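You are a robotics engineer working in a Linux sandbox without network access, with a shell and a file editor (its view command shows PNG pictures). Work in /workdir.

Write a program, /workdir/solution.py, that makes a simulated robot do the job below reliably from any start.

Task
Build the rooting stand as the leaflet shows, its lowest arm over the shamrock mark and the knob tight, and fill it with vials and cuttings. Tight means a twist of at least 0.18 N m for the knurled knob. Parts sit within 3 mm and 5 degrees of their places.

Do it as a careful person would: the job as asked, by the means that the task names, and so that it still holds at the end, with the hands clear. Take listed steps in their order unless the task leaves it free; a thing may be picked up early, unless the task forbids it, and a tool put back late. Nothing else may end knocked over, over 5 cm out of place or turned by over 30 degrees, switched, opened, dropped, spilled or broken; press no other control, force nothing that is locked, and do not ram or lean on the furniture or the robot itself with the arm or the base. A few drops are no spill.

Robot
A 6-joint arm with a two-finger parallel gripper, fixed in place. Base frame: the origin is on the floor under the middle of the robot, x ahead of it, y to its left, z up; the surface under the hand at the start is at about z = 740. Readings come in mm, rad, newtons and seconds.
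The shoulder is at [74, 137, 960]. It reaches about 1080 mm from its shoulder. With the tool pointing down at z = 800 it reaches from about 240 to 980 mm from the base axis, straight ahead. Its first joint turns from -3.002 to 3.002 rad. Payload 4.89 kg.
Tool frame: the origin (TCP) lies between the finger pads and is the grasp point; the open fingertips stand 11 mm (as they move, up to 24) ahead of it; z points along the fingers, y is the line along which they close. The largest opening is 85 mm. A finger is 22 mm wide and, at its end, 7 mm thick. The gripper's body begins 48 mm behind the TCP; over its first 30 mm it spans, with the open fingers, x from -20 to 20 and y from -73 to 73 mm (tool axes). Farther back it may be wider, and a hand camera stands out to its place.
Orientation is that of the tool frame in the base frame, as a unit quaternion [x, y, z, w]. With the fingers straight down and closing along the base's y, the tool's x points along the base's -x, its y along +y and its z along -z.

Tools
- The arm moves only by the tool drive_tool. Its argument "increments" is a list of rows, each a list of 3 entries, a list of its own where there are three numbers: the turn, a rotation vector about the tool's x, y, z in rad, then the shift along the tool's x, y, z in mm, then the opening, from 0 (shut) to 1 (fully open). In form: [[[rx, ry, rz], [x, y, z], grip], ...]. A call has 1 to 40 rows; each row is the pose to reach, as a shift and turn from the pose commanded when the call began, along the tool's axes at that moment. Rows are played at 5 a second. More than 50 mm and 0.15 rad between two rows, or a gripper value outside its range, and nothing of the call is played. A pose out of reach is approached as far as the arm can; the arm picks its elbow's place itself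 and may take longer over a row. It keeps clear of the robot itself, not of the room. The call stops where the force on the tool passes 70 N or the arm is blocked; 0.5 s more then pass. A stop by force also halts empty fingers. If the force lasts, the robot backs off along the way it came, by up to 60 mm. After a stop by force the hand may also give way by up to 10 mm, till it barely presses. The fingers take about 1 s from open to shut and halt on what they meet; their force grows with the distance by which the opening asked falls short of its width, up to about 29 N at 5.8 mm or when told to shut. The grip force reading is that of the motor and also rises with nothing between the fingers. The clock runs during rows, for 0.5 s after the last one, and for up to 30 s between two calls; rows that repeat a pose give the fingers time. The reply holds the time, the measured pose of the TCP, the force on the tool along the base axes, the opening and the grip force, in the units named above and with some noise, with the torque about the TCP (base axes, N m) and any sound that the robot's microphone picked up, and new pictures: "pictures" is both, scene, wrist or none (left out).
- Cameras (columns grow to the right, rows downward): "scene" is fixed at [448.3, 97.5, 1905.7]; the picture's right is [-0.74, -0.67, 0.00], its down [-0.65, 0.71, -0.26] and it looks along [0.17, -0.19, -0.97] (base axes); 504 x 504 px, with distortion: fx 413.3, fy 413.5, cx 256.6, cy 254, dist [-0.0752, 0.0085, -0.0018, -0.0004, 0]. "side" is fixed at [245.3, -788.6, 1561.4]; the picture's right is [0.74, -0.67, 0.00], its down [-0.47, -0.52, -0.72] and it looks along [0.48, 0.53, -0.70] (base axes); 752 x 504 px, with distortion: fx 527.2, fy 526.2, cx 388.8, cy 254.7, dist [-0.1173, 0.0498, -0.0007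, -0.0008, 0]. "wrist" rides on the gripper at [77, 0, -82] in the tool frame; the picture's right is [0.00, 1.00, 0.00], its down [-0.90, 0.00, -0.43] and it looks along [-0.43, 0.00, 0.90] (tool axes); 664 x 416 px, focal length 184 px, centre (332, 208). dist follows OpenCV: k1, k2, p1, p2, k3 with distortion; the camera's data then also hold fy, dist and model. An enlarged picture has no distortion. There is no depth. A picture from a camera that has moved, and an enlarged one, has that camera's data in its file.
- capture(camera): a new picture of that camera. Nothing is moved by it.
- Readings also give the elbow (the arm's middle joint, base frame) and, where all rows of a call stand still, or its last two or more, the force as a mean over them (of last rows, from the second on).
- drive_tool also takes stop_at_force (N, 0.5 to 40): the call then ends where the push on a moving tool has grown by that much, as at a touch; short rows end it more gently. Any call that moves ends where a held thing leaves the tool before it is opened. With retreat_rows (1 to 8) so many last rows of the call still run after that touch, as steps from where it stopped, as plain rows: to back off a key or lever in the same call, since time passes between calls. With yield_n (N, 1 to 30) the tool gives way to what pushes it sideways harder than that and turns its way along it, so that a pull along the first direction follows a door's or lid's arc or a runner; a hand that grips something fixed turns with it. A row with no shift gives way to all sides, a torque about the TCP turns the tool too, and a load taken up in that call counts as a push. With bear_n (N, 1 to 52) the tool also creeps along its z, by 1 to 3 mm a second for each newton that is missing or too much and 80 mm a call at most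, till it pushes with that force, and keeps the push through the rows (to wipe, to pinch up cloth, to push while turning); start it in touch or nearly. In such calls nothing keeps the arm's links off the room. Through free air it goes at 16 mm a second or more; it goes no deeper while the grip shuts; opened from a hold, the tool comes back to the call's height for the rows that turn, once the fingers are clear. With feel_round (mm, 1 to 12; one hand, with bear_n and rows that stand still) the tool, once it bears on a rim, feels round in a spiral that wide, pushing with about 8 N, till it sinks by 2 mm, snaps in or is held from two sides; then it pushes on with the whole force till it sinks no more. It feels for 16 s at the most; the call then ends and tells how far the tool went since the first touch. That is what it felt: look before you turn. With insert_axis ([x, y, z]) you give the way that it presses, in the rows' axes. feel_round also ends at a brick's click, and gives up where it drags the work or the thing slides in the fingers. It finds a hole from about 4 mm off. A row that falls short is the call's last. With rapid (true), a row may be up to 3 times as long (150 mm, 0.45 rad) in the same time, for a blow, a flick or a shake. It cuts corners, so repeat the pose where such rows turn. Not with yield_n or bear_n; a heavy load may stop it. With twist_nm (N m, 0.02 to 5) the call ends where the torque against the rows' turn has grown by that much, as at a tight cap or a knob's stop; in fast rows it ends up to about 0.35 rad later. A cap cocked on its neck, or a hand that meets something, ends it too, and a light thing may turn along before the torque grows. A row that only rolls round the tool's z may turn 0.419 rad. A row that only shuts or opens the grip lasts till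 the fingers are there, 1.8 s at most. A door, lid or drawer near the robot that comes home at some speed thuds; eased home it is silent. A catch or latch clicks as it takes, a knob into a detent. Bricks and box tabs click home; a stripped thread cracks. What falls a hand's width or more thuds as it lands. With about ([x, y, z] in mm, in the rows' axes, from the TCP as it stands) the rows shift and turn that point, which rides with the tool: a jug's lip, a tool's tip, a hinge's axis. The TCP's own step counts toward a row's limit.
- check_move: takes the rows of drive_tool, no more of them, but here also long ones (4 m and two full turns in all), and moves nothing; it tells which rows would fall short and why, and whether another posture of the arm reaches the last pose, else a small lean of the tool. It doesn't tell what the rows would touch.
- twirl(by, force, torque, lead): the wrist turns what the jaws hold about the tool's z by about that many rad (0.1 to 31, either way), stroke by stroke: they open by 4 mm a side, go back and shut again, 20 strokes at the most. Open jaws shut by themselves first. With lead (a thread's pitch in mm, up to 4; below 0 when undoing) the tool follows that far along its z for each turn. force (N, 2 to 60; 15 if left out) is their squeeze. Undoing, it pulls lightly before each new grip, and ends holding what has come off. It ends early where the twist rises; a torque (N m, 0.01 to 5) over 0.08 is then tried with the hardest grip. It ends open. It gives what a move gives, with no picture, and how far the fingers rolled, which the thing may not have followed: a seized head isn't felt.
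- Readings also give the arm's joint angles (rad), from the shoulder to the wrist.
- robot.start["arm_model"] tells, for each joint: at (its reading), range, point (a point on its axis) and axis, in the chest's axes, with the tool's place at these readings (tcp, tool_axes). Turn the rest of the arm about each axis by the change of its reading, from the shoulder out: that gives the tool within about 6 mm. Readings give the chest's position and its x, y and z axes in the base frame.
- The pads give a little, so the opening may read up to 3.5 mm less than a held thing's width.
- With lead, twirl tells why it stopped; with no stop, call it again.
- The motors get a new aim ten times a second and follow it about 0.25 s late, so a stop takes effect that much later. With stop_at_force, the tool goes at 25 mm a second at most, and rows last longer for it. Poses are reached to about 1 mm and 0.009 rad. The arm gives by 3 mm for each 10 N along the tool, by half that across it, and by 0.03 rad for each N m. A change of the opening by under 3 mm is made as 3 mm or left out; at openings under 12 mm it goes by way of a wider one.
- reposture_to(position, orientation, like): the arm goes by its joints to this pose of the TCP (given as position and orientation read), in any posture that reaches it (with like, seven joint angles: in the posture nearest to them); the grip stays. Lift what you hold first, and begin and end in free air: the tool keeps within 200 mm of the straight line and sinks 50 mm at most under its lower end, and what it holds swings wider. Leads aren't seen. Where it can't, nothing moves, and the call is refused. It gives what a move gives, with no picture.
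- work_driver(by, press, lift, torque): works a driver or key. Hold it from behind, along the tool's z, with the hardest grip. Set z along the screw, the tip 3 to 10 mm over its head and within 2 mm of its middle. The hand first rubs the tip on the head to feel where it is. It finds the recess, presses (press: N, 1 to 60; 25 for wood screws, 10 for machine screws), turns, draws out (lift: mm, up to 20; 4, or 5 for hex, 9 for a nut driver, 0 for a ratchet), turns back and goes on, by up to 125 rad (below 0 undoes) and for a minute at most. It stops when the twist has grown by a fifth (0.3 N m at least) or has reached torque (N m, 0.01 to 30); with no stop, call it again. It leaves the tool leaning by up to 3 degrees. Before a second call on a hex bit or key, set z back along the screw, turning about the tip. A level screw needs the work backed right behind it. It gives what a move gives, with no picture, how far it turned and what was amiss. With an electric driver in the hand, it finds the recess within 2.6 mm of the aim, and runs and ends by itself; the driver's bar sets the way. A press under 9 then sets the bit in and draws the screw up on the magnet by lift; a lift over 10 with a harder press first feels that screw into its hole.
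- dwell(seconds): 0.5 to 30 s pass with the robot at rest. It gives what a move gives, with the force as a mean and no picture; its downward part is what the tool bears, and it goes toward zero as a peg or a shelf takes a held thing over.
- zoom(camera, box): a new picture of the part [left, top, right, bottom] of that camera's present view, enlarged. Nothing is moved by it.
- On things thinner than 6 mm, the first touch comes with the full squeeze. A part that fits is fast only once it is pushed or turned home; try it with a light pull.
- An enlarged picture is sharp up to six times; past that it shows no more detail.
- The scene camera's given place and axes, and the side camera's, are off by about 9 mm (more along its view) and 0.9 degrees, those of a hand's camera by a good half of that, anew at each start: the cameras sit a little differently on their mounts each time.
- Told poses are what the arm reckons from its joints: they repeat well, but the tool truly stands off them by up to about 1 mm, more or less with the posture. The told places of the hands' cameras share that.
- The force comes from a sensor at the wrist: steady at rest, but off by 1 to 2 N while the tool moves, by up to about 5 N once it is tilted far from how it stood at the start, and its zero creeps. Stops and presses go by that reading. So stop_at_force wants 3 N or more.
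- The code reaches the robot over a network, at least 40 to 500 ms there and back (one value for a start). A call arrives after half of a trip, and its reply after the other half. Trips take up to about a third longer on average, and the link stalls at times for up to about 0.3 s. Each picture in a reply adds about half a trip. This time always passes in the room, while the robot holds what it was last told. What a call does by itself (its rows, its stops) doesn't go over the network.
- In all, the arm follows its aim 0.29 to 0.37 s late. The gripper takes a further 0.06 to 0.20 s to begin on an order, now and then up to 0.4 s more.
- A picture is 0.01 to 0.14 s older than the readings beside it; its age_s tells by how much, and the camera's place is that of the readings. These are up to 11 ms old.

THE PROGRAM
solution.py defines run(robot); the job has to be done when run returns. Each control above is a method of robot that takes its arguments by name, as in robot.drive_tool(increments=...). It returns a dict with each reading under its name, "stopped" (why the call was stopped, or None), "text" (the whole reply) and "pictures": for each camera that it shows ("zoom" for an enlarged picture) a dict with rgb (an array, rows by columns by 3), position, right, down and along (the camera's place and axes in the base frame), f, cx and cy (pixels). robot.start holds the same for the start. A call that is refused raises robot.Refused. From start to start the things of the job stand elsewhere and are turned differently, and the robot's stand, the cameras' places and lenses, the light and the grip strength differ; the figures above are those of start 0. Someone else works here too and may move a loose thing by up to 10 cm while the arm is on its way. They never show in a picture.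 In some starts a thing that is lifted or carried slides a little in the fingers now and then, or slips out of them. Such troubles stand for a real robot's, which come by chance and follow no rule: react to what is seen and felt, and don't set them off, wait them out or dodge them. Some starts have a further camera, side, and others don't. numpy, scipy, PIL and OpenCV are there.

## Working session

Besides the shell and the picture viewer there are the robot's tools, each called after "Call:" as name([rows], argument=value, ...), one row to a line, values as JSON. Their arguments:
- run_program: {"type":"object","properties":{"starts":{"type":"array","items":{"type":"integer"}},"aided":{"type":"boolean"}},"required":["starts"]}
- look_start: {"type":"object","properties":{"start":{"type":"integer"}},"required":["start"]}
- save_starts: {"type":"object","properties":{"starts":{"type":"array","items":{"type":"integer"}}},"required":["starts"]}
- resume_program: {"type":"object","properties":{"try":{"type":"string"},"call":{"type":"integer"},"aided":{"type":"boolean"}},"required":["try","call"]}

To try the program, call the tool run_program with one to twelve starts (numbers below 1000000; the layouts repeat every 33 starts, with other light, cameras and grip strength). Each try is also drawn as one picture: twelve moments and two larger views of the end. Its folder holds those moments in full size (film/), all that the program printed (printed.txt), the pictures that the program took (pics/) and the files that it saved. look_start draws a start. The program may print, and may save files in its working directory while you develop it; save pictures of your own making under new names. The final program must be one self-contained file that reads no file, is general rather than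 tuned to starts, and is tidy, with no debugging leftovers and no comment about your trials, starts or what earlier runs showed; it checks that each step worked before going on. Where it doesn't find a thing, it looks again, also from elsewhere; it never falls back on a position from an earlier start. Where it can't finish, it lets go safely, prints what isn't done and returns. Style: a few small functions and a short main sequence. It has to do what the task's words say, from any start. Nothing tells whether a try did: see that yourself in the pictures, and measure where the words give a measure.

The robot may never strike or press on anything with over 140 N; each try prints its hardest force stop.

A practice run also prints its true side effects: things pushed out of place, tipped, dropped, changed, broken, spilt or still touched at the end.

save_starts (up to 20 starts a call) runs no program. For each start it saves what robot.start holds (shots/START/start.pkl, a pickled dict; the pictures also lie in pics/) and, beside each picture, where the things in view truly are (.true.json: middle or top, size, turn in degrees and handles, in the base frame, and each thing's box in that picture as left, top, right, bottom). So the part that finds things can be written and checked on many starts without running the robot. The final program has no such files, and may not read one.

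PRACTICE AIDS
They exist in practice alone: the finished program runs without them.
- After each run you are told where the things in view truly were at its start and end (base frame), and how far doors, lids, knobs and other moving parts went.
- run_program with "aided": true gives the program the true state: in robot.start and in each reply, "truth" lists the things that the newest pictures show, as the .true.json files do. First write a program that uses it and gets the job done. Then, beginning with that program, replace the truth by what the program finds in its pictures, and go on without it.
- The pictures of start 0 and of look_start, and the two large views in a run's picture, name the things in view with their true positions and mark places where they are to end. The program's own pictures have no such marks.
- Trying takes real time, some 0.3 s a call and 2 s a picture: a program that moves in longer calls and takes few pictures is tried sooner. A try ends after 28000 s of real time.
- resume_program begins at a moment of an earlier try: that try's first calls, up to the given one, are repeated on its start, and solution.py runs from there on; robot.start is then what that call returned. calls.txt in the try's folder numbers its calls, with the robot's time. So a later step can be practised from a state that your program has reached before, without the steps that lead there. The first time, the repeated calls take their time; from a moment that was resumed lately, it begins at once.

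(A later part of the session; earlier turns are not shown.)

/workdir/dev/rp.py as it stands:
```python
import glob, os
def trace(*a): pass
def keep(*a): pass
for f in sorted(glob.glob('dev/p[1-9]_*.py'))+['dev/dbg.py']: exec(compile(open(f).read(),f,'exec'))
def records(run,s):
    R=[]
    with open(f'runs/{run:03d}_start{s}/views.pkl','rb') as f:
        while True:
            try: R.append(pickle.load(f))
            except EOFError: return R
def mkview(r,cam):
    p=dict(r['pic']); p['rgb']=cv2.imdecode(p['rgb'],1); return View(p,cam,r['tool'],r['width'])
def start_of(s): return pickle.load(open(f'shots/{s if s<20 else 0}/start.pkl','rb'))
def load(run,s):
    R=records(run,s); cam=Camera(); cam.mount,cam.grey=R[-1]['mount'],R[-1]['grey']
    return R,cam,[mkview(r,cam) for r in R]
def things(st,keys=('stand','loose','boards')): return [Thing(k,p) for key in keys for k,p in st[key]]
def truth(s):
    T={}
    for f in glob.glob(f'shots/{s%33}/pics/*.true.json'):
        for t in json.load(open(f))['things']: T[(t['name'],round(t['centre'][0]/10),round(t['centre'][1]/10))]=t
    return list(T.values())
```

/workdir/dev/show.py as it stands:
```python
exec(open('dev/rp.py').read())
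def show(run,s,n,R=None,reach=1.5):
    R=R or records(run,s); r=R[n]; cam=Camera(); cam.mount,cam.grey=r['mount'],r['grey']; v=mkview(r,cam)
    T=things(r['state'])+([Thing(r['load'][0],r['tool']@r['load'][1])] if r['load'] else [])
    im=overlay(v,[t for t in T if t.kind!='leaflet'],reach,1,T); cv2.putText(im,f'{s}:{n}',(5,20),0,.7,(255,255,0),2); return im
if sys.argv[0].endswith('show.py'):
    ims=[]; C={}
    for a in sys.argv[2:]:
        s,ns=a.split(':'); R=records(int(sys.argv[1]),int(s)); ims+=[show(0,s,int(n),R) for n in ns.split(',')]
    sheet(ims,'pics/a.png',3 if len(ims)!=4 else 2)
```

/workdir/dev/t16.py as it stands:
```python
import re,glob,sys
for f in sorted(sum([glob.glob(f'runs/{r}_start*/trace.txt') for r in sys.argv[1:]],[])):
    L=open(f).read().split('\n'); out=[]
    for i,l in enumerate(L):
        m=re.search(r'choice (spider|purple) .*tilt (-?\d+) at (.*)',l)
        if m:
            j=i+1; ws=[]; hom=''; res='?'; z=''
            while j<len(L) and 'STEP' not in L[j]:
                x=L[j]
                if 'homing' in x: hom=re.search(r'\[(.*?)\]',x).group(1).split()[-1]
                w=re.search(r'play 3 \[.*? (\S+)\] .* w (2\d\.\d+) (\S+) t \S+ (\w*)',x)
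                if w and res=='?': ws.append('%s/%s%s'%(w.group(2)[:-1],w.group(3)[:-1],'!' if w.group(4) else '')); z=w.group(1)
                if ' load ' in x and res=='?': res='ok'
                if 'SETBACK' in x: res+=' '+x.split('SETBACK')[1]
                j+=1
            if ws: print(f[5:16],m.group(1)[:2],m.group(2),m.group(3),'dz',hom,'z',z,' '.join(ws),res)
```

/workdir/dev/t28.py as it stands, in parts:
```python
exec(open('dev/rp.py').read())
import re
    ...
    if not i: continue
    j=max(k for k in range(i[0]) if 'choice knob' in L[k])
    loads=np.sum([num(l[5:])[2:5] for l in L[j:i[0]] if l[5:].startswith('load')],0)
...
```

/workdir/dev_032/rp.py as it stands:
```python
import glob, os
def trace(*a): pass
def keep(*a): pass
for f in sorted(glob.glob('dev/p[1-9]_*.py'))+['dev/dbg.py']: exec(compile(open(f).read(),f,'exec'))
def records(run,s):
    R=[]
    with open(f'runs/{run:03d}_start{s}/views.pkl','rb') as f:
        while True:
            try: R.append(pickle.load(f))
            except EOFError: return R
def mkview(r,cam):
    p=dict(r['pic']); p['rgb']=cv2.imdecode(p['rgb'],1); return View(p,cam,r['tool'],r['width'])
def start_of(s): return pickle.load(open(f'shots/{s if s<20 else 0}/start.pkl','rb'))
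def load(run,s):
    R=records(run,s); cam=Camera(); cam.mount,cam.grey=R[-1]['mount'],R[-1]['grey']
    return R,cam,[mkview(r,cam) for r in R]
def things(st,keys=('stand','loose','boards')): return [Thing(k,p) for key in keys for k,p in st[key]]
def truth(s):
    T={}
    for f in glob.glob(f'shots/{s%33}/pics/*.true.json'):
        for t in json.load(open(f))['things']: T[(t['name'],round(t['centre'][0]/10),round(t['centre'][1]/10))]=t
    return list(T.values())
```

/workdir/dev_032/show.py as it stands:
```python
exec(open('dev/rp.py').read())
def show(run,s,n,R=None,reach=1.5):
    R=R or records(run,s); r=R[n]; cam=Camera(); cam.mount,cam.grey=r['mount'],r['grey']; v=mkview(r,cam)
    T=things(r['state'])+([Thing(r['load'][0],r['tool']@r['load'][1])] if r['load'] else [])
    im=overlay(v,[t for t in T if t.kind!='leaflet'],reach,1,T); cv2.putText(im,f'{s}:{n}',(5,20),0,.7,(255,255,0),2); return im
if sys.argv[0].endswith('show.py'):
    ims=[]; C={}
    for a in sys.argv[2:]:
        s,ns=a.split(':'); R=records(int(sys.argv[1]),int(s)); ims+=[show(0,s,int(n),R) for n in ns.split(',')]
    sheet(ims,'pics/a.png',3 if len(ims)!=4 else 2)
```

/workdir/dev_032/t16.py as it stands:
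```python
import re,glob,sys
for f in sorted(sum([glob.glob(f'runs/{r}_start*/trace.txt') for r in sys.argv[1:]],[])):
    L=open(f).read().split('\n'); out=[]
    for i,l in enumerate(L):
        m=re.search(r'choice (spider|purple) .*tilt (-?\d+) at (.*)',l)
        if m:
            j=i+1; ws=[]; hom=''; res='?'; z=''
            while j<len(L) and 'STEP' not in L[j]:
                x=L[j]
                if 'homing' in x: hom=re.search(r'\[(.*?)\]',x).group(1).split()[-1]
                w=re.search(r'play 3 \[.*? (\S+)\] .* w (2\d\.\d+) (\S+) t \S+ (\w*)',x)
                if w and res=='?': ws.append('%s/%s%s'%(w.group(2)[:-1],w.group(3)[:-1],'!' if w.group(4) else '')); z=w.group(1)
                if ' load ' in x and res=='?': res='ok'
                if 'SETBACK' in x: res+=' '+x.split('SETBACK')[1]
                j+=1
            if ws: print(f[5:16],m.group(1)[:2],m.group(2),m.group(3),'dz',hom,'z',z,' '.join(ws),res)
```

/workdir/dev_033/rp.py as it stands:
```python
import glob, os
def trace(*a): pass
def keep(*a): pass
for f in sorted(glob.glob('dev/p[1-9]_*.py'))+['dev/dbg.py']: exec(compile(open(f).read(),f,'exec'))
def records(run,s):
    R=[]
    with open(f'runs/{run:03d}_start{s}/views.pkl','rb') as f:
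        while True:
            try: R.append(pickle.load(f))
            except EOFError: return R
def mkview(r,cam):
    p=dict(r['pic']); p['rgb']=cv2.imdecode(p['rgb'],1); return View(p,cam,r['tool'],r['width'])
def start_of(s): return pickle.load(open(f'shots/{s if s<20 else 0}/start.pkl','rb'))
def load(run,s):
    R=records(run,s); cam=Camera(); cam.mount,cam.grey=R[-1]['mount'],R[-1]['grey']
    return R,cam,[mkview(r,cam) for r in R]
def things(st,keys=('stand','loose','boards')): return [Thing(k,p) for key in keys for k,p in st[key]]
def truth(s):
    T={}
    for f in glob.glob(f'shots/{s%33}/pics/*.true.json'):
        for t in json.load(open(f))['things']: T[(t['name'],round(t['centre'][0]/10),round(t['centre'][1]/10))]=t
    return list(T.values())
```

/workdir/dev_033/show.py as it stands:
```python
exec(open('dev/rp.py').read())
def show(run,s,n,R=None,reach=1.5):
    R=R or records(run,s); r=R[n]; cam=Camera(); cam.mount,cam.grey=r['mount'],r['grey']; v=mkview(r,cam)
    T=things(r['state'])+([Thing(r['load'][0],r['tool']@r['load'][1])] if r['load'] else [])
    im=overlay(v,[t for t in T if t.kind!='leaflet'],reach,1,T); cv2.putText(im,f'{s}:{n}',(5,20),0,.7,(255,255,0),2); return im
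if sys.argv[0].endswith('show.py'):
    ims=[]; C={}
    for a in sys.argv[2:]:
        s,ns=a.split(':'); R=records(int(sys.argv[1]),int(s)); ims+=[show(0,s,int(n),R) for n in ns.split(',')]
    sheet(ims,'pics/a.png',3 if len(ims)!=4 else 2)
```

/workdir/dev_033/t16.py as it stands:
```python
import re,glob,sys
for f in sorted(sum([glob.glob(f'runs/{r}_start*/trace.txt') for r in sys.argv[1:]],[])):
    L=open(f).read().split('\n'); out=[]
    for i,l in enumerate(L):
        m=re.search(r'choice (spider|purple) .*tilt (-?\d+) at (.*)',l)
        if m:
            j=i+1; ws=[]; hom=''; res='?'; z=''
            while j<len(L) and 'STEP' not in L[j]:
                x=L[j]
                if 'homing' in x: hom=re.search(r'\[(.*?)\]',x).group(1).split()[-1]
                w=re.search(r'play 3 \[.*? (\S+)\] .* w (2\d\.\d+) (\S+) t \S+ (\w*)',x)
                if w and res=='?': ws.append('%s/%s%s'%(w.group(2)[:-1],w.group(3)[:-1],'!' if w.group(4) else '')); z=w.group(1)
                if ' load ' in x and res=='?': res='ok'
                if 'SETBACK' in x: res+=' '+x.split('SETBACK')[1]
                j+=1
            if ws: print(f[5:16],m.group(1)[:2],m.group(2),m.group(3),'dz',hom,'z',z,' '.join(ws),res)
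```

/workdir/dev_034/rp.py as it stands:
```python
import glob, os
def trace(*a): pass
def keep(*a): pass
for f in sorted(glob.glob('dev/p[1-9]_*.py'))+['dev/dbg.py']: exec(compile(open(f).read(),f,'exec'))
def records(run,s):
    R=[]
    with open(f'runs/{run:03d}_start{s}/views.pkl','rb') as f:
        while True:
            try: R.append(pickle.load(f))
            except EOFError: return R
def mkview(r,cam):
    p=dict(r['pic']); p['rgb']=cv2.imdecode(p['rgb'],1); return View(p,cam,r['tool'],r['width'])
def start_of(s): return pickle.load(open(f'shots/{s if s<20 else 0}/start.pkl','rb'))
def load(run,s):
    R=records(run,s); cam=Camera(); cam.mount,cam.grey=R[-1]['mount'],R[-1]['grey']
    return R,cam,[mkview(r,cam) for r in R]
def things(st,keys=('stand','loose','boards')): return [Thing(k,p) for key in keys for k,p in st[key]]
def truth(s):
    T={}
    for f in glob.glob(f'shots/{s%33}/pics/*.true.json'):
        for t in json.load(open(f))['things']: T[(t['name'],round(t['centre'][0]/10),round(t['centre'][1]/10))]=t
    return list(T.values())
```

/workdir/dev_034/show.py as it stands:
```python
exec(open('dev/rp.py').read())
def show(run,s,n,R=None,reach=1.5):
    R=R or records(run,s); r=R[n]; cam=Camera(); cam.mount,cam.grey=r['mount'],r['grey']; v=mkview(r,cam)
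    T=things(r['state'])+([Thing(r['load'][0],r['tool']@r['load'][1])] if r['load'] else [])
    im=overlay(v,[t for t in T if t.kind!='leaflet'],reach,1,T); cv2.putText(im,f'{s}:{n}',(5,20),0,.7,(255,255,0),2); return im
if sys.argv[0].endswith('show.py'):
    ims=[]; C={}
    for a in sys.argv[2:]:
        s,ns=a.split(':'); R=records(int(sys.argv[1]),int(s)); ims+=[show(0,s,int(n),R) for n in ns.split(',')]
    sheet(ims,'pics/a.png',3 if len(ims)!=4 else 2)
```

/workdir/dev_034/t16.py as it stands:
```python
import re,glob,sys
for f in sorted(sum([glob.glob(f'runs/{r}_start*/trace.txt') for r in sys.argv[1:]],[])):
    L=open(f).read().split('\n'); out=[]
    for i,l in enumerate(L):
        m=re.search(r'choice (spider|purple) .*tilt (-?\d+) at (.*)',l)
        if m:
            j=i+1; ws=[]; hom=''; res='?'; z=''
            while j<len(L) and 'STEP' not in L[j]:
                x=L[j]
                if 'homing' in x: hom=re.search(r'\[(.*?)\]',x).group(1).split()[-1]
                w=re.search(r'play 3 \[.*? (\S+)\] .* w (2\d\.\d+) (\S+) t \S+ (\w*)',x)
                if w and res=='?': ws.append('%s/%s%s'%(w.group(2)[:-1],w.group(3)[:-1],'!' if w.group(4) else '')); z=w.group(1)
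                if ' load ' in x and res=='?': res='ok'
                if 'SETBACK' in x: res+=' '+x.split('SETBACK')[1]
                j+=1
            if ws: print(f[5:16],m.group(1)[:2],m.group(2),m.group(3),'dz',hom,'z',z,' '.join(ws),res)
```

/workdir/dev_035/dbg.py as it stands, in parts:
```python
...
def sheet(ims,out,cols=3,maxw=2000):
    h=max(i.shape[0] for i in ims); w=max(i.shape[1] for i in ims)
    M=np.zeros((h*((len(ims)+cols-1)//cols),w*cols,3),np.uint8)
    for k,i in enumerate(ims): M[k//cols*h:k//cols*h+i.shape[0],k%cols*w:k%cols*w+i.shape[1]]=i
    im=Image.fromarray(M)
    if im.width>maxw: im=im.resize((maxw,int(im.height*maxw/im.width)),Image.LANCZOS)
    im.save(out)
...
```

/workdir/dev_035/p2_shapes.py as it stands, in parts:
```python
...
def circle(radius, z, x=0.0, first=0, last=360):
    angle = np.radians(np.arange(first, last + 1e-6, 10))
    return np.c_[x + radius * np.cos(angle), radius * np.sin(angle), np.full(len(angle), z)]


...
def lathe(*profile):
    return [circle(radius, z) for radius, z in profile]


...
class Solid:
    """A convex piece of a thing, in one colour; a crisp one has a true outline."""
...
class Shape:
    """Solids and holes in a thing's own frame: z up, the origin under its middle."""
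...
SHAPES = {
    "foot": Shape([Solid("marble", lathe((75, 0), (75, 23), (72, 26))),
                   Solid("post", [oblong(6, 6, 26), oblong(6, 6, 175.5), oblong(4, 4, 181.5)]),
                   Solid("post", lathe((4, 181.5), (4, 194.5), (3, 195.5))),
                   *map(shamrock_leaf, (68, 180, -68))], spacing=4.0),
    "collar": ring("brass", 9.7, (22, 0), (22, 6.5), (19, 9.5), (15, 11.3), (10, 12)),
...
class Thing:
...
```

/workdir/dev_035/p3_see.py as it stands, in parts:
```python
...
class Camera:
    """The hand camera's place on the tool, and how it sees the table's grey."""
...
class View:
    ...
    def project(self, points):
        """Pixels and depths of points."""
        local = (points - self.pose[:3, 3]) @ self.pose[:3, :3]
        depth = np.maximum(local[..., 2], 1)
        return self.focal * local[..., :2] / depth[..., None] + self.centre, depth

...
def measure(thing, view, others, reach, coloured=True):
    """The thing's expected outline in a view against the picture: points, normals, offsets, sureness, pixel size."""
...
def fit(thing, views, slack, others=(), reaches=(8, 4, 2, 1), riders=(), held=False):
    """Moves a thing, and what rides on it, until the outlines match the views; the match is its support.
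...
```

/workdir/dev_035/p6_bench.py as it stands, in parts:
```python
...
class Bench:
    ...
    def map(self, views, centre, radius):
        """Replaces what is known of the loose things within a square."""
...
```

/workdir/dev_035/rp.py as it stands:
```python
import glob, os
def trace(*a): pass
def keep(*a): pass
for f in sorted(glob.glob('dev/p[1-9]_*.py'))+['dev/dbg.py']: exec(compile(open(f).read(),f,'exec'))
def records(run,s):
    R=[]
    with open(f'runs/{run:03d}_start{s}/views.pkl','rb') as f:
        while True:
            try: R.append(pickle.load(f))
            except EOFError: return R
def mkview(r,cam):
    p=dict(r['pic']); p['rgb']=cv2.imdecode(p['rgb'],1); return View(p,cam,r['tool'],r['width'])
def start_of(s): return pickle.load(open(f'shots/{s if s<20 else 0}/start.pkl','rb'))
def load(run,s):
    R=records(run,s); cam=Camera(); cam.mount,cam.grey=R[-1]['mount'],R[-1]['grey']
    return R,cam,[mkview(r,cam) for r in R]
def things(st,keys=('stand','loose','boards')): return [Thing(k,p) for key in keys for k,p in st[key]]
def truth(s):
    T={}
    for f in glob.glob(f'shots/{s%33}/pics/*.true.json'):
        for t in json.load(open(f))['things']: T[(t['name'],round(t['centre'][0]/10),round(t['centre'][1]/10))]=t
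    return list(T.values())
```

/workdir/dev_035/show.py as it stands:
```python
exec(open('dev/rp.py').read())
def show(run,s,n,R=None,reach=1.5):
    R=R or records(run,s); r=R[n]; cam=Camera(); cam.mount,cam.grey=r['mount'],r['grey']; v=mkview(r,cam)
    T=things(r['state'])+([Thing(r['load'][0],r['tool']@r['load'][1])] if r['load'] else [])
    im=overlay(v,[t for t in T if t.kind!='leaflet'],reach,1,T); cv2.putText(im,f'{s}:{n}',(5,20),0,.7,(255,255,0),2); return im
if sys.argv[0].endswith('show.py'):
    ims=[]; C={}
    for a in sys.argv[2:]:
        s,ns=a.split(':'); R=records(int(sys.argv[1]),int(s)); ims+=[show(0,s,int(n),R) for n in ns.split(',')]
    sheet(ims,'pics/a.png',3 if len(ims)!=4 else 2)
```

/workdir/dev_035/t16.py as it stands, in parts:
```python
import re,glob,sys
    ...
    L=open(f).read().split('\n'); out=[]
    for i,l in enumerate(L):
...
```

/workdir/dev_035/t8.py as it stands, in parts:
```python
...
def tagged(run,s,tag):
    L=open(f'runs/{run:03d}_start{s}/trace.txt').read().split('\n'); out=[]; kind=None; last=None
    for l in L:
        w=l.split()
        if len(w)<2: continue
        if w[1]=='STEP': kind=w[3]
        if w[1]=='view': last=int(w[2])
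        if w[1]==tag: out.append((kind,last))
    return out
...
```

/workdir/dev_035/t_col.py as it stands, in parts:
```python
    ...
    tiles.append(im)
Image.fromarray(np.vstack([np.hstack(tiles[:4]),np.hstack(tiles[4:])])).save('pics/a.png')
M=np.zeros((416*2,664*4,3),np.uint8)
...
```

```bash
cd /workdir && cat > dev/t29.py <<'EOF'
exec(open('dev/rp.py').read())
import re
ims=[]
for a in sys.argv[1:]:
    run,s=map(int,a.split(':')); L=open(f'runs/{run:03d}_start{s}/trace.txt').read().split('\n'); j=max(k for k,l in enumerate(L) if 'choice knob' in l)
    ns=[int(l.split()[-1]) for l in L[j:] if l[5:].startswith('view')][1:3]; R=records(run,s)
    for n in ns:
        r=R[n]; cam=Camera(); cam.mount,cam.grey=r['mount'],r['grey']; v=mkview(r,cam)
        t=Thing('knob',r['tool']@r['load'][1]) if r['load'] else [x for x in things(r['state']) if x.kind=='knob'][0]
        im=cv2.imdecode(r['pic']['rgb'],1); im=(255*(im/255.)**0.55).astype(np.uint8)
        c,dep=v.project(t.middle); h=26*v.focal/dep; k=200/h
        M=np.array([[k,0,200-k*c[0]],[0,k,200-k*c[1]]]); im=cv2.warpAffine(im,M,(400,400),flags=cv2.INTER_CUBIC)
        p,nn,off,sure,pix=measure(t,v,(),2)
        for q,o,su,m in zip(p,off,sure,nn):
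            u=v.project(q)[0]@M[:,:2].T+M[:,2]; cv2.circle(im,tuple(np.round(u).astype(int)),1,(255,0,0),-1)
            if su>.3: u=v.project(q+o*m)[0]@M[:,:2].T+M[:,2]; cv2.circle(im,tuple(np.round(u).astype(int)),1,(0,255,255),-1)
        cv2.putText(im,f'{s}:{n}',(5,20),0,.7,(255,255,0),2); ims.append(im)
sheet(ims,'pics/a.png',4)
EOF
python3 dev/t29.py 35:37 35:33 35:51 35:48 35:34 35:40
```

```text
(no output)
```

View /workdir/pics/a.png

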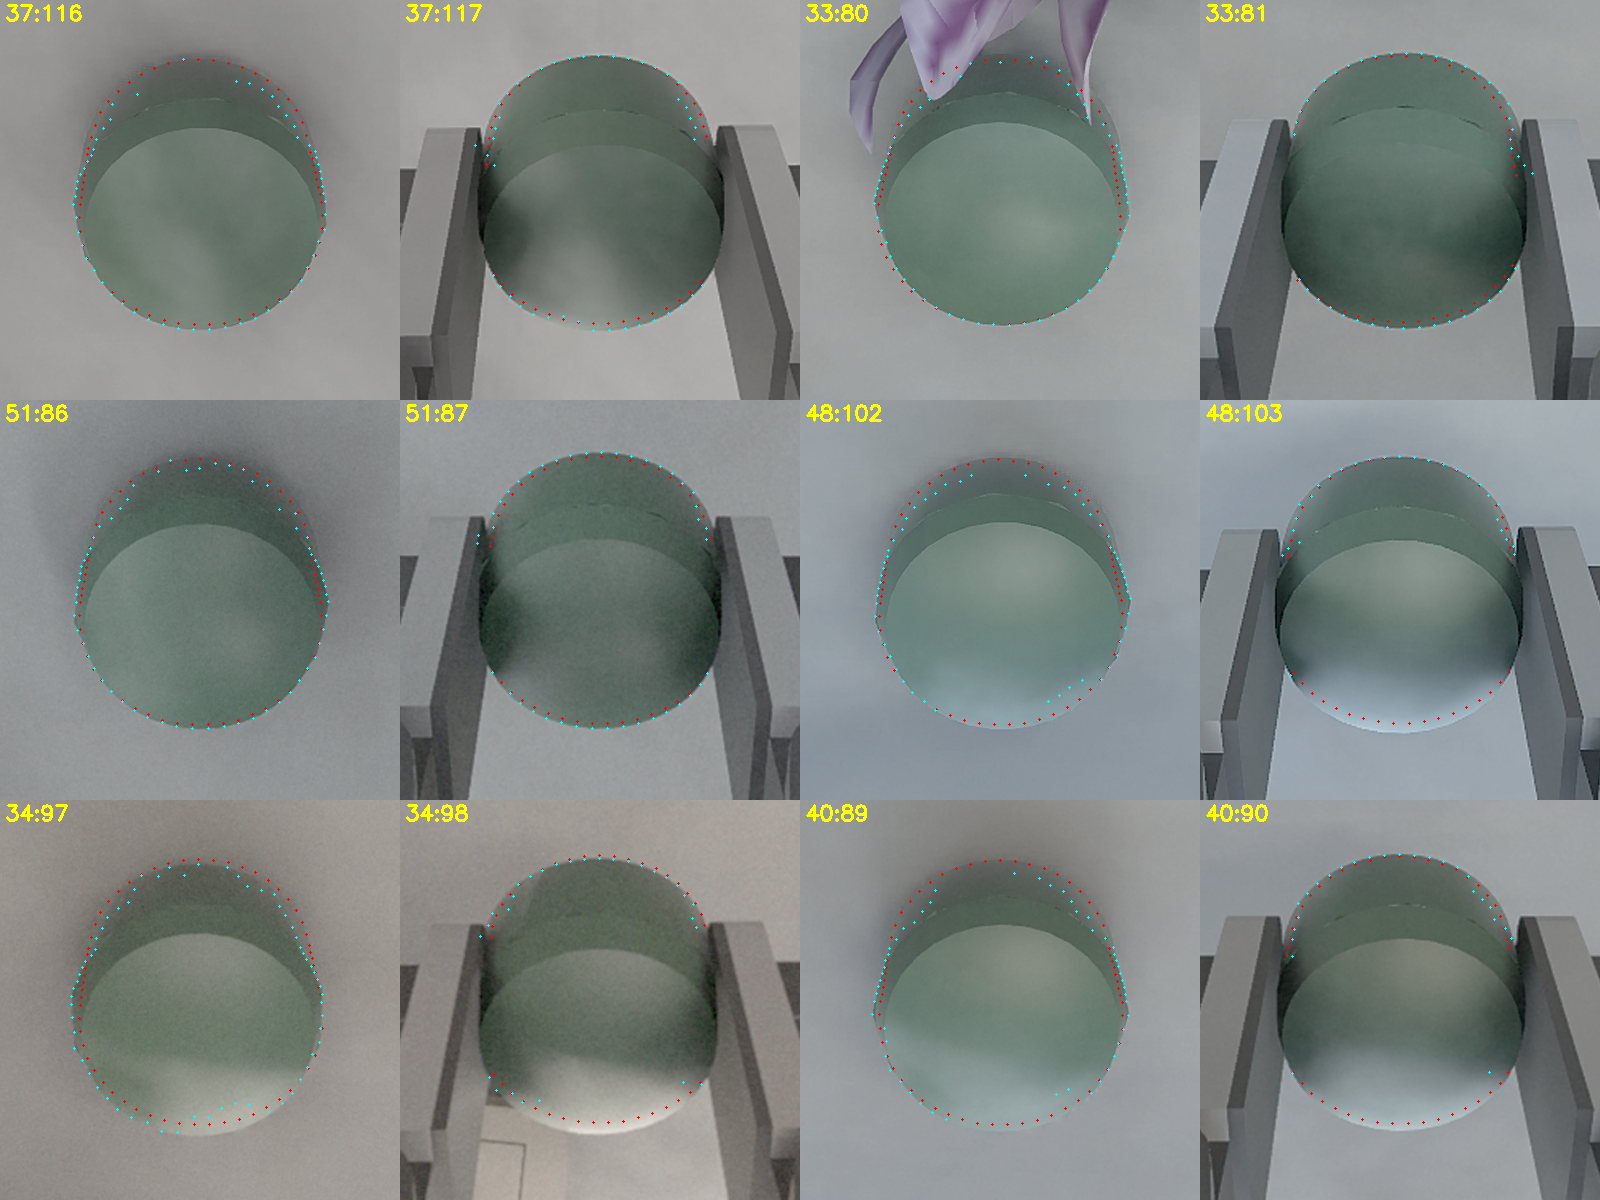

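```bash
cd /workdir && cat > dev/t30.py <<'EOF'
exec(open('dev/rp.py').read())
import re,pickle
sets=[]
for d in sorted(glob.glob('runs/03[45]_start*')):
    L=open(d+'/trace.txt').read().split('\n'); js=[k for k,l in enumerate(L) if 'choice knob' in l]
    if not js or not any('twirl' in l for l in L): continue
    j=js[-1]; e=next(k for k,l in enumerate(L) if l[5:].startswith('twirl'))
    ns=[int(l.split()[-1]) for l in L[j:e] if l[5:].startswith('view')]; R=records(int(d[5:8]),int(d.split('start')[1]))
    zi=next(k for k in range(j,e) if re.search(r'play 3 .* w 3[12]\.',L[k])); pos=np.array([float(x) for x in re.search(r'\[(.*?)\]',L[zi])[1].split()])
    sets.append((d[5:],[R[n] for n in ns],pos))
pickle.dump(sets,open('dev/knobs.pkl','wb')); print(len(sets))
EOF
python3 dev/t30.py; cat > dev/t31.py <<'EOF'
exec(open('dev/rp.py').read())
import pickle
np.set_printoptions(precision=2,suppress=True,linewidth=200)
S=pickle.load(open('dev/knobs.pkl','rb')); _m=measure
def measure(t,v,o,r,coloured=True): return _m(t,v,o,r,False)
def V(r): cam=Camera(); cam.mount,cam.grey=r['mount'],r['grey']; return mkview(r,cam)
D=[]
for name,R,pos in S:
    t=[x for x in things(R[1]['state']) if x.kind=='knob'][0]; h=R[2]
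    if h['load'] is None: continue
    D.append((name,[V(R[0]),V(R[1])],t.pose,V(h),h['tool']@h['load'][1],R[1]['state']['level']))
def mk(p): SHAPES['knob']=Shape([Solid('green',lathe((p[0],0),(p[1],p[2]),(p[3],p[4]),(4,p[5])))])
def score(p,verbose=False):
    mk(p); tot=[]; out=[]
    for name,vs,pose,hv,hp,lev in D[::1 if verbose else 2]:
        t=fit(Thing('knob',pose),vs,(2,2,.05,.01,.01,.01),(),(1.5,1)); u=fit(Thing('knob',hp),[hv],(2,2,.05,.01,.01,.01),(),(1.5,1))
        for x,w in ((t,vs[0]),(t,vs[1]),(u,hv)):
            _,_,off,sure,pix=measure(x,w,(),1); tot.append((sure*np.exp(-.5*(off/.2)**2)).mean())
        out.append(np.r_[(t.pose-pose)[:2,3]@hv.tool[:2,:2],(u.pose-hp)[:2,3]@hv.tool[:2,:2]])
    if verbose: print(np.array(out), np.mean(np.reshape(tot,(-1,3)),0))
    return np.mean(tot)
p=np.array([16,16,15,14,20,23.]); best=score(p); print(p,best)
for step in (1,.5,.25):
  for it in range(2):
    for k,sc in enumerate((.4,.4,1.5,1,1.5,1.5)):
        for sg in (1,-1):
            q=p.copy(); q[k]+=sg*step*sc; s=score(q)
            if s>best: p,best=q,s; break
    print(p,best,flush=True)
score(p,True); print(score([15.3,15.3,17,11,21,22]))
EOF
time python3 dev/t31.py; grep -h -A8 -i knob shots/0/pics/*side.true.json | head -30
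```

```text
Traceback (most recent call last):
  File "/workdir/dev/t30.py", line 9, in <module>
    zi=next(k for k in range(j,e) if re.search(r'play 3 .* w 3[12]\.',L[k])); pos=np.array([float(x) for x in re.search(r'\[(.*?)\]',L[zi])[1].split()])
StopIteration
Traceback (most recent call last):
  File "/workdir/dev/t31.py", line 4, in <module>
    S=pickle.load(open('dev/knobs.pkl','rb')); _m=measure
                  ~~~~^^^^^^^^^^^^^^^^^^^^^^
FileNotFoundError: [Errno 2] No such file or directory: 'dev/knobs.pkl'

real	0m0.677s
user	0m0.980s
sys	0m0.056s
```

```bash
cd /workdir && python3 dev/show.py 35 35:135,136,137,139,140,141
```

```text
(no output)
```

View /workdir/pics/a.png

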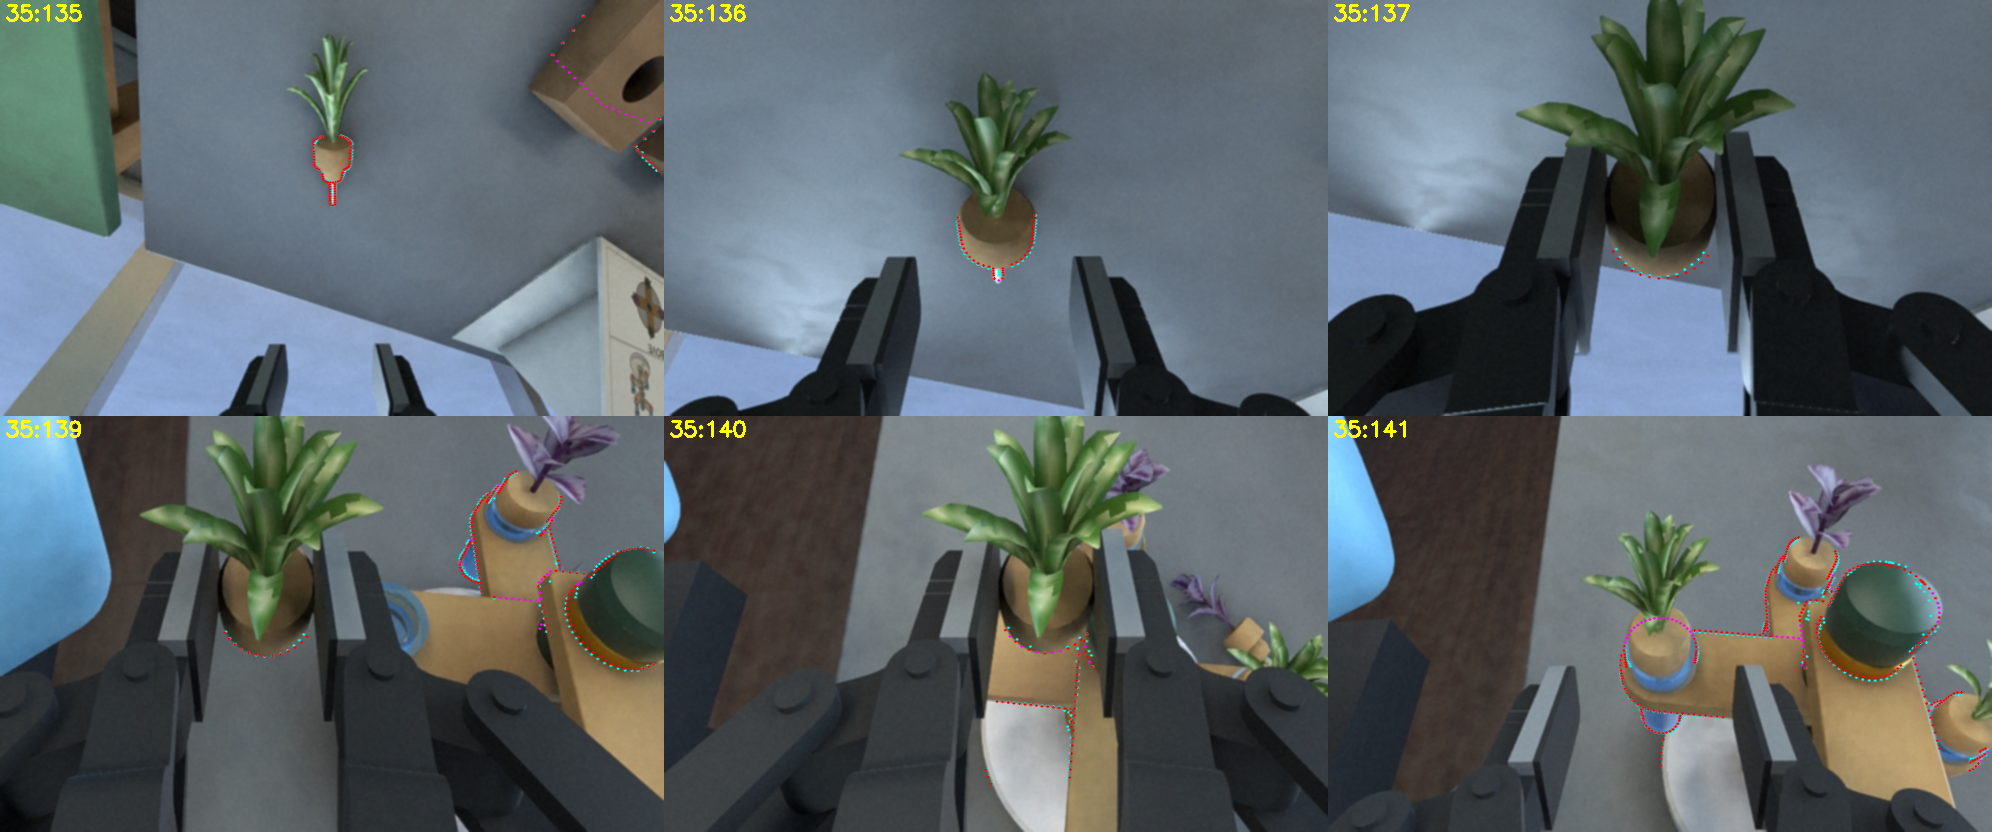

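```bash
cd /workdir && sed -i 's/^    zi=next.*$/    pos=None/' dev/t30.py && python3 dev/t30.py && time python3 dev/t31.py; awk '$2>1236 && $2<1312' runs/035_start35/calls.txt
```

```text
23
[16. 16. 15. 14. 20. 23.] 0.568771535033675
[15.6 16.  15.  14.  20.  23. ] 0.5962224854994975
[15.6 16.  15.  14.  20.  23. ] 0.5962224854994975
[15.6 16.  15.  14.  20.  23. ] 0.5962224854994975
[15.6 16.  15.  14.  20.  23. ] 0.5962224854994975
[15.6  16.   14.62 14.   20.   23.38] 0.5975951823123047
[15.6  16.   14.62 14.   20.   23.38] 0.5975951823123047
[[-0.32 -0.22  0.17 -0.46]
 [-0.14 -0.22  0.37  0.23]
 [-0.33 -0.22  0.36  0.64]
 [-0.51 -0.59 -0.03 -0.02]
 [-0.49 -0.34  0.23  0.84]
 [-0.16 -0.22  0.41 -0.77]
 [-0.43  0.17  0.21  0.7 ]
 [-0.37 -0.56  0.33 -0.47]
 [-0.59  0.11  0.62 -0.29]
 [-0.14  0.22 -0.12  0.29]
 [-0.28 -1.11  0.84 -0.95]
 [-0.46  0.25  0.04 -0.15]
 [ 0.49  0.31  0.48  0.64]
 [-0.82 -0.53 -0.39 -0.37]
 [-0.25 -0.54  0.48 -0.31]
 [-0.49 -0.3  -0.17  0.03]
 [-0.06 -0.06  0.14 -0.1 ]
 [-0.24  0.02  0.27 -0.08]
 [-0.32  0.09  0.27 -0.04]
 [-0.31 -0.46  0.02 -0.08]
 [ 0.57  0.09  0.37  0.19]
 [-0.02  0.2  -0.17 -0.12]
 [ 0.07  0.07  0.51 -0.06]] [0.49 0.61 0.69]
0.36913754640316143
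470 1238.5 s drive_tool
471 1238.8 s zoom
472 1241.0 s drive_tool
473 1241.3 s zoom
474 1243.0 s drive_tool
475 1245.6 s drive_tool
476 1247.8 s drive_tool
477 1249.0 s dwell
478 1250.3 s dwell
479 1251.5 s dwell
480 1252.8 s dwell
481 1254.0 s dwell
482 1255.2 s dwell
483 1257.2 s drive_tool
484 1258.7 s drive_tool
485 1260.6 s drive_tool
486 1261.9 s dwell
487 1263.1 s dwell
488 1264.3 s dwell
489 1265.8 s dwell
490 1267.0 s dwell
491 1268.2 s dwell
492 1270.2 s drive_tool
493 1271.8 s drive_tool
494 1273.7 s drive_tool
495 1274.9 s dwell
496 1276.2 s dwell
497 1277.5 s dwell
498 1278.7 s dwell
499 1279.9 s dwell
500 1281.2 s dwell
501 1283.9 s drive_tool
502 1284.2 s zoom
503 1290.0 s drive_tool
504 1290.2 s zoom
505 1292.5 s drive_tool
506 1292.7 s zoom
507 1295.0 s drive_tool
508 1295.3 s zoom
509 1298.3 s drive_tool
510 1304.3 s drive_tool
511 1306.3 s drive_tool
512 1307.8 s drive_tool
513 1310.2 s drive_tool
514 1310.5 s zoom
real	0m13.361s
user	0m13.462s
sys	0m0.161s
```

```bash
cd /workdir && python3 dev/t16.py 034 035 | cut -c1-170; grep -h "pinch" runs/03[45]_start*/trace.txt | awk '{s=0; for(i=5;i<=10;i++){v=$i; gsub(/[\[\]]/,"",v); s+=v}; printf "%s %s %.1f | ", $3,$4,s/6}' | fold -w 200
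```

```text
034_start10 sp -72 [14.0, 0.0, 20.0] dz -0.1 z 770.00 25.2/0.2 ok
034_start10 pu -72 [17.0, 0.0, 20.0] dz 0.39 z 773.10 25.5/0.4 ok
034_start10 sp -63 [13.0, 0.0, 23.0] dz 0.65 z 770.70 24.9/1.0 ok
034_start10 pu 126 [-17.0, -0.0, -3.0] dz 1.08 z 770.40 25.5/1.2 ok
034_start10 pu 72 [-14.0, 0.0, 20.0] dz 0.87 z 769.50 25.5/0.1! ok
034_start11 sp 54 [-12.0, 0.0, 25.0] dz 0.51 z 769.50 25.2/0.8 ok  the fingers are empty
034_start11 sp -54 [12.0, 0.0, 25.0] dz 0.62 z 769.20 25.2/0.6 ok
034_start11 pu -72 [14.0, 0.0, 20.0] dz 0.7 z 770.10 25.2/0.5! ok
034_start11 sp -72 [14.0, 0.0, 20.0] dz -0.97 z 769.10 25.2/1.2 ok
034_start11 pu 81 [-14.0, 0.0, 17.0] dz 0.56 z 769.70 25.5/0.8 24.8/1.0 ok
034_start13 sp -72 [14.0, 0.0, 20.0] dz 0.05 z 771.10 25.0/0.5 ok
034_start13 pu 81 [-14.0, 0.0, 17.0] dz -0.73 z 769.40 25.3/1.0 ok
034_start13 sp 63 [-13.0, 0.0, 23.0] dz 0.82 z 768.80 25.3/0.4 ok
034_start13 pu 117 [-20.0, -0.0, 1.0] dz -0.08 z 773.10 25.9/2.5! ok
034_start13 pu -72 [14.0, 0.0, 20.0] dz -0.07 z 769.70 25.3/1.0 ok
034_start14 sp -72 [14.0, 0.0, 20.0] dz -0.74 z 785.30 25.2/0.5 ok
034_start14 pu -72 [14.0, 0.0, 20.0] dz -1.3 z 768.60 25.2/0.4 24.8/1.2 ok
034_start14 sp -99 [16.0, 0.0, 9.0] dz -1.64 z 769.80 25.2/1.1 ok
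034_start14 sp -63 [13.0, 0.0, 23.0] dz 0.71 z 769.30 27.2/0.2! ok
034_start14 pu -72 [17.0, 0.0, 20.0] dz -0.91 z 770.30 24.8/1.2 ok
034_start16 sp -72 [14.0, 0.0, 20.0] dz 0.19 z 769.60 24.9/1.3 ok
034_start16 pu -72 [14.0, 0.0, 20.0] dz 0.94 z 770.10 25.2/1.1 ok
034_start16 sp -63 [13.0, 0.0, 23.0] dz 1.39 z 804.90 25.2/0.2 ok
034_start16 pu 72 [-14.0, 0.0, 20.0] dz 0.24 z 768.20 25.2/0.7 ok
034_start17 sp -72 [14.0, 0.0, 20.0] dz 0.87 z 770.60 25.4/1.6! ok
034_start17 pu -72 [14.0, 0.0, 20.0] dz 0.33 z 770.30 25.4/0.9! 25.7/0.1 ok
034_start17 sp 72 [-14.0, 0.0, 20.0] dz 0.19 z 769.70 25.4/1.0 ok
034_start17 pu -81 [14.0, 0.0, 17.0] dz -1.2 z 767.40 25.7/0.7! ok
034_start18 sp -72 [14.0, 0.0, 20.0] dz 0.63 z 769.90 25.2/0.8 ok
034_start18 pu -63 [13.0, 0.0, 23.0] dz 0.47 z 770.20 25.6/1.8! ok
034_start18 sp -72 [14.0, 0.0, 20.0] dz -0.11 z 771.00 25.2/0.1! ok
034_start18 pu 81 [-14.0, 0.0, 17.0] dz 0.74 z 769.90 25.2/0.4 ok
034_start5/ sp 72 [-14.0, 0.0, 20.0] dz 0.14 z 769.30 25.3/0.7 24.3/0.7 ok
034_start5/ pu -72 [14.0, 0.0, 20.0] dz 0.74 z 769.50 25.3/1.3! ok
034_start5/ sp -72 [14.0, 0.0, 20.0] dz -0.37 z 767.90 25.3/1.0 ok
034_start5/ pu -81 [14.0, 0.0, 17.0] dz -1.06 z 768.60 28.0/0.7! ok
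034_start6/ sp -72 [14.0, 0.0, 20.0] dz 0.27 z 769.40 24.8/0.7 ok
034_start6/ pu 81 [-14.0, 0.0, 17.0] dz 0.57 z 769.80 25.2/0.9 ok
034_start6/ sp -72 [17.0, 0.0, 20.0] dz -0.7 z 772.90 25.6/1.1! ok
034_start6/ pu -90 [15.0, 0.0, 13.0] dz 0.04 z 768.70 25.2/1.1 ok
034_start7/ sp -63 [13.0, 0.0, 23.0] dz 0.55 z 768.70 26.0/0.6! ok
034_start7/ pu -72 [14.0, 0.0, 20.0] dz 0.19 z 770.60 25.2/0.7! ok
034_start7/ sp 81 [-14.0, 0.0, 17.0] dz 0.73 z 769.90 25.2/0.8 ok
034_start7/ pu 81 [-14.0, 0.0, 17.0] dz 0.87 z 769.50 25.2/0.0! 25.5/1.9! ok  it did not go home
034_start7/ pu 81 [-14.0, 0.0, 17.0] dz 0.39 z 769.60 25.2/1.2! ok
034_start8/ sp -63 [13.0, 0.0, 23.0] dz 1.32 z 769.00 25.2/0.1 ok
034_start8/ pu -72 [14.0, 0.0, 20.0] dz -0.72 z 769.30 25.2/0.2! ok
034_start8/ sp 90 [-15.0, 0.0, 13.0] dz -0.84 z 768.80 25.5/1.3! ok
034_start8/ sp 81 [-14.0, 0.0, 17.0] dz 0.77 z 770.10 25.2/1.2 ok
034_start8/ pu -72 [14.0, 0.0, 20.0] dz 0.74 z 769.30 25.2/0.0! 26.1/1.3! ok
034_start9/ sp -72 [14.0, 0.0, 20.0] dz 0.33 z 769.90 24.8/1.0 ok
034_start9/ pu -72 [14.0, 0.0, 20.0] dz 0.7 z 769.10 24.8/0.4 ok
034_start9/ sp -72 [14.0, 0.0, 20.0] dz 1.19 z 768.90 25.2/0.6 ok
034_start9/ pu -72 [14.0, 0.0, 20.0] dz -1.35 z 767.40 25.2/0.8 ok
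035_start33 sp 72 [-14.0, 0.0, 20.0] dz 0.5 z 771.30 24.9/1.0 ok
035_start33 pu -72 [14.0, 0.0, 20.0] dz -0.44 z 769.90 25.3/0.9 24.9/1.1 ok
035_start33 sp -90 [15.0, 0.0, 13.0] dz -0.49 z 770.00 25.3/1.4! ok
035_start33 sp -63 [13.0, 0.0, 23.0] dz 0.49 z 769.40 25.3/0.6 ok
035_start33 pu -108 [17.0, 0.0, 5.0] dz 0.82 z 771.10 25.5/1.3! ok
035_start33 pu -72 [14.0, 0.0, 20.0] dz 0.27 z 769.90 24.9/1.1 ok
035_start34 sp 81 [-14.0, 0.0, 17.0] dz -1.44 z 767.90 24.8/1.1 ok
035_start34 pu -72 [17.0, 0.0, 20.0] dz 0.94 z 785.70 25.3/1.2 ok  the fingers are empty
035_start34 pu 81 [-14.0, 0.0, 17.0] dz 0.15 z 768.50 25.3/1.0 ok
035_start34 sp 90 [-15.0, 0.0, 13.0] dz -0.77 z 769.50 25.3/0.6 ok
035_start34 pu 99 [-16.0, 0.0, 9.0] dz -0.73 z 769.50 25.3/0.0! 24.8/0.7 ok
035_start35 sp 81 [-14.0, 0.0, 17.0] dz 0.86 z 771.70 25.2/0.6 ok
035_start35 pu 81 [-14.0, 0.0, 17.0] dz -1.27 z 769.20 23.5/1.5 ok
035_start35 sp 63 [-13.0, 0.0, 23.0] dz 1.21 z 769.70 24.5/0.1! 24.5/0.0 23.5/0.3 ok
035_start35 pu 81 [-17.0, 0.0, 17.0] dz -0.26 z 773.10 25.2/0.7 ok
035_start36 sp -72 [14.0, 0.0, 20.0] dz 0.58 z 769.40 24.9/0.6 ok
035_start36 pu 81 [-14.0, 0.0, 17.0] dz -0.16 z 768.70 25.3/0.8 ok
035_start36 sp 117 [-17.0, -0.0, 1.0] dz -0.03 z 770.40 25.5/1.8! ok
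035_start36 sp -63 [13.0, 0.0, 23.0] dz -0.56 z 769.70 25.5/0.2 ok
035_start36 pu 72 [-17.0, 0.0, 20.0] dz -0.06 z 790.10 24.4/0.6 ok  the fingers are empty
035_start36 pu -54 [15.0, 0.0, 25.0] dz -1.71 z 784.70 24.9/0.7 ok
035_start40 sp -63 [13.0, 0.0, 23.0] dz 0.59 z 768.20 25.3/1.5 ok
035_start40 pu -72 [14.0, 0.0, 20.0] dz 0.43 z 770.00 25.3/1.1 ok
035_start40 sp 81 [-14.0, 0.0, 17.0] dz 0.03 z 769.60 25.3/0.9 ok
035_start40 pu 81 [-14.0, 0.0, 17.0] dz -0.77 z 767.50 25.5/0.0 24.9/0.5 ok  the fingers are empty
035_start40 pu -72 [14.0, 0.0, 20.0] dz 0.35 z 768.30 24.9/0.8 ok
035_start45 sp 117 [-17.0, -0.0, 1.0] dz 1.02 z 771.40 25.3/1.7 ok
035_start45 sp -72 [14.0, 0.0, 20.0] dz 0.27 z 771.50 25.3/0.6 ok
035_start45 pu 81 [-14.0, 0.0, 17.0] dz -0.78 z 769.70 25.3/0.0! 24.8/1.6 ok
035_start45 pu -99 [19.0, 0.0, 9.0] dz -1.14 z 773.40 25.3/1.1 ok
035_start45 sp -72 [14.0, 0.0, 20.0] dz -0.28 z 769.30 25.3/0.4 ok
035_start45 pu -72 [14.0, 0.0, 20.0] dz 0.23 z 768.70 25.3/0.3 ok
035_start46 sp -72 [14.0, 0.0, 20.0] dz 0.59 z 771.60 24.8/1.1 ok
035_start46 pu 81 [-14.0, 0.0, 17.0] dz 0.2 z 770.60 25.3/0.6 ok
035_start46 sp 63 [-13.0, 0.0, 23.0] dz 0.77 z 769.20 25.3/0.9 ok
035_start46 pu -126 [17.0, -0.0, -3.0] dz -0.05 z 769.90 25.3/1.9! ok
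035_start46 pu -72 [14.0, 0.0, 20.0] dz -0.81 z 768.00 24.8/0.2 ok
035_start47 sp -72 [14.0, 0.0, 20.0] dz -1.0 z 783.80 25.3/0.6 ok
035_start47 pu 81 [-14.0, 0.0, 17.0] dz 0.97 z 769.60 25.3/0.8 ok
035_start47 sp -108 [17.0, 0.0, 5.0] dz 0.66 z 771.20 25.5/2.2! ok
035_start47 sp -63 [13.0, 0.0, 23.0] dz 0.34 z 770.30 25.3/0.8 ok
035_start47 pu -81 [14.0, 0.0, 17.0] dz 0.28 z 770.50 25.5/0.2 ok
035_start48 sp 99 [-16.0, 0.0, 9.0] dz -1.27 z 771.00 25.6/1.1 ok
035_start48 pu -72 [14.0, 0.0, 20.0] dz -0.93 z 771.10 25.6/0.2 ok
035_start48 sp 99 [-16.0, 0.0, 9.0] dz -0.86 z 771.30 24.8/0.0! ok
035_start51 sp -72 [14.0, 0.0, 20.0] dz -0.21 z 770.40 25.2/1.3 ok
035_start51 pu -63 [13.0, 0.0, 23.0] dz 0.31 z 769.70 25.2/0.0! ok
035_start51 sp -72 [14.0, 0.0, 20.0] dz 0.05 z 770.70 24.8/1.2 ok
035_start51 pu 90 [-15.0, 0.0, 13.0] dz -0.52 z 768.50 25.2/0.5 ok
24.70 25.20 0.7 | 24.70 25.50 0.5 | 24.70 24.90 0.8 | 24.70 25.50 0.8 | 24.70 25.20 0.4 | 24.70 25.20 0.7 | 24.70 25.20 0.6 | 24.70 25.20 0.7 | 24.70 25.20 0.9 | 24.70 25.50 0.3 | 24.20 24.80 1.0 | 24
.70 25.00 0.5 | 24.70 25.30 0.5 | 24.70 25.30 1.0 | 24.70 25.00 1.1 | 24.70 25.30 0.5 | 24.70 25.20 0.5 | 24.70 25.20 0.2 | 24.20 24.80 0.7 | 24.70 24.80 1.0 | 24.70 24.40 0.8 | 24.70 24.80 0.7 | 24.7
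0 24.90 0.9 | 24.70 25.20 0.8 | 24.70 25.20 0.7 | 24.70 25.20 0.6 | 24.70 25.00 0.7 | 24.70 25.70 0.4 | 24.20 25.00 1.2 | 24.70 25.00 0.4 | 24.70 25.40 0.6 | 24.70 24.80 0.8 | 24.70 25.20 1.0 | 24.70 
25.20 0.4 | 24.70 25.20 0.5 | 24.70 25.30 0.2 | 24.20 24.30 0.7 | 24.70 25.30 0.9 | 24.70 25.30 0.5 | 24.70 25.30 0.5 | 24.70 24.80 0.8 | 24.70 25.20 0.9 | 24.70 25.60 0.5 | 24.70 25.20 0.7 | 24.70 25
.20 0.6 | 24.70 25.20 0.9 | 24.70 25.20 0.4 | 24.70 25.20 0.4 | 24.20 24.90 0.9 | 24.70 24.90 0.7 | 24.70 25.20 0.5 | 24.70 25.20 0.5 | 24.70 25.20 0.9 | 24.70 25.20 0.6 | 24.70 25.50 0.3 | 24.20 24.9
0 0.5 | 24.70 24.80 0.7 | 24.70 24.80 0.7 | 24.70 25.20 0.7 | 24.70 25.20 1.0 | 24.70 25.20 0.5 | 24.70 24.90 0.6 | 24.70 25.30 0.4 | 24.20 24.40 1.0 | 24.70 25.30 0.6 | 24.70 25.30 0.6 | 24.70 25.50 
0.6 | 24.70 24.90 0.7 | 24.70 24.80 1.0 | 24.70 25.30 0.6 | 24.70 25.30 0.9 | 24.70 25.30 0.8 | 24.70 25.30 0.3 | 24.20 24.80 0.8 | 24.70 25.20 0.7 | 24.70 23.50 2.1 | 24.70 24.50 0.0 | 24.20 24.50 0.
1 | 23.70 23.50 0.7 | 24.70 24.80 0.9 | 24.70 24.90 0.6 | 24.70 25.30 0.6 | 24.70 25.50 0.6 | 24.70 25.50 0.5 | 24.70 24.40 0.4 | 24.70 24.90 1.0 | 24.70 25.30 0.6 | 24.70 25.30 0.7 | 24.70 25.30 0.7 
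| 24.70 25.50 0.3 | 24.20 24.90 0.8 | 24.70 24.90 0.7 | 24.70 25.30 0.9 | 24.70 25.30 1.1 | 24.70 25.60 0.3 | 24.20 24.80 0.9 | 24.70 25.30 1.0 | 24.70 25.30 0.5 | 24.70 25.30 0.6 | 24.70 24.80 0.5 | 
24.70 25.30 0.6 | 24.70 25.30 1.1 | 24.70 24.80 1.0 | 24.70 24.80 0.6 | 24.70 25.30 0.5 | 24.70 25.30 0.6 | 24.70 25.30 1.3 | 24.70 25.30 0.8 | 24.70 25.50 0.7 | 24.70 25.20 0.9 | 24.70 25.20 0.5 | 24
.70 25.20 0.4 | 24.70 24.80 1.0 | 24.70 25.20 0.6 | 24.70 25.20 0.7 | 24.70 24.80 0.8 | 24.70 24.80 0.8 | 
```

```bash
cd /workdir && cp solution.py dev/solution_035.py && cat > solution.py <<'EOF'
def run(robot):
    print(robot.start["width"], robot.start["finger_force"], robot.start["text"][-300:])
EOF
```

```text
(no output)
```

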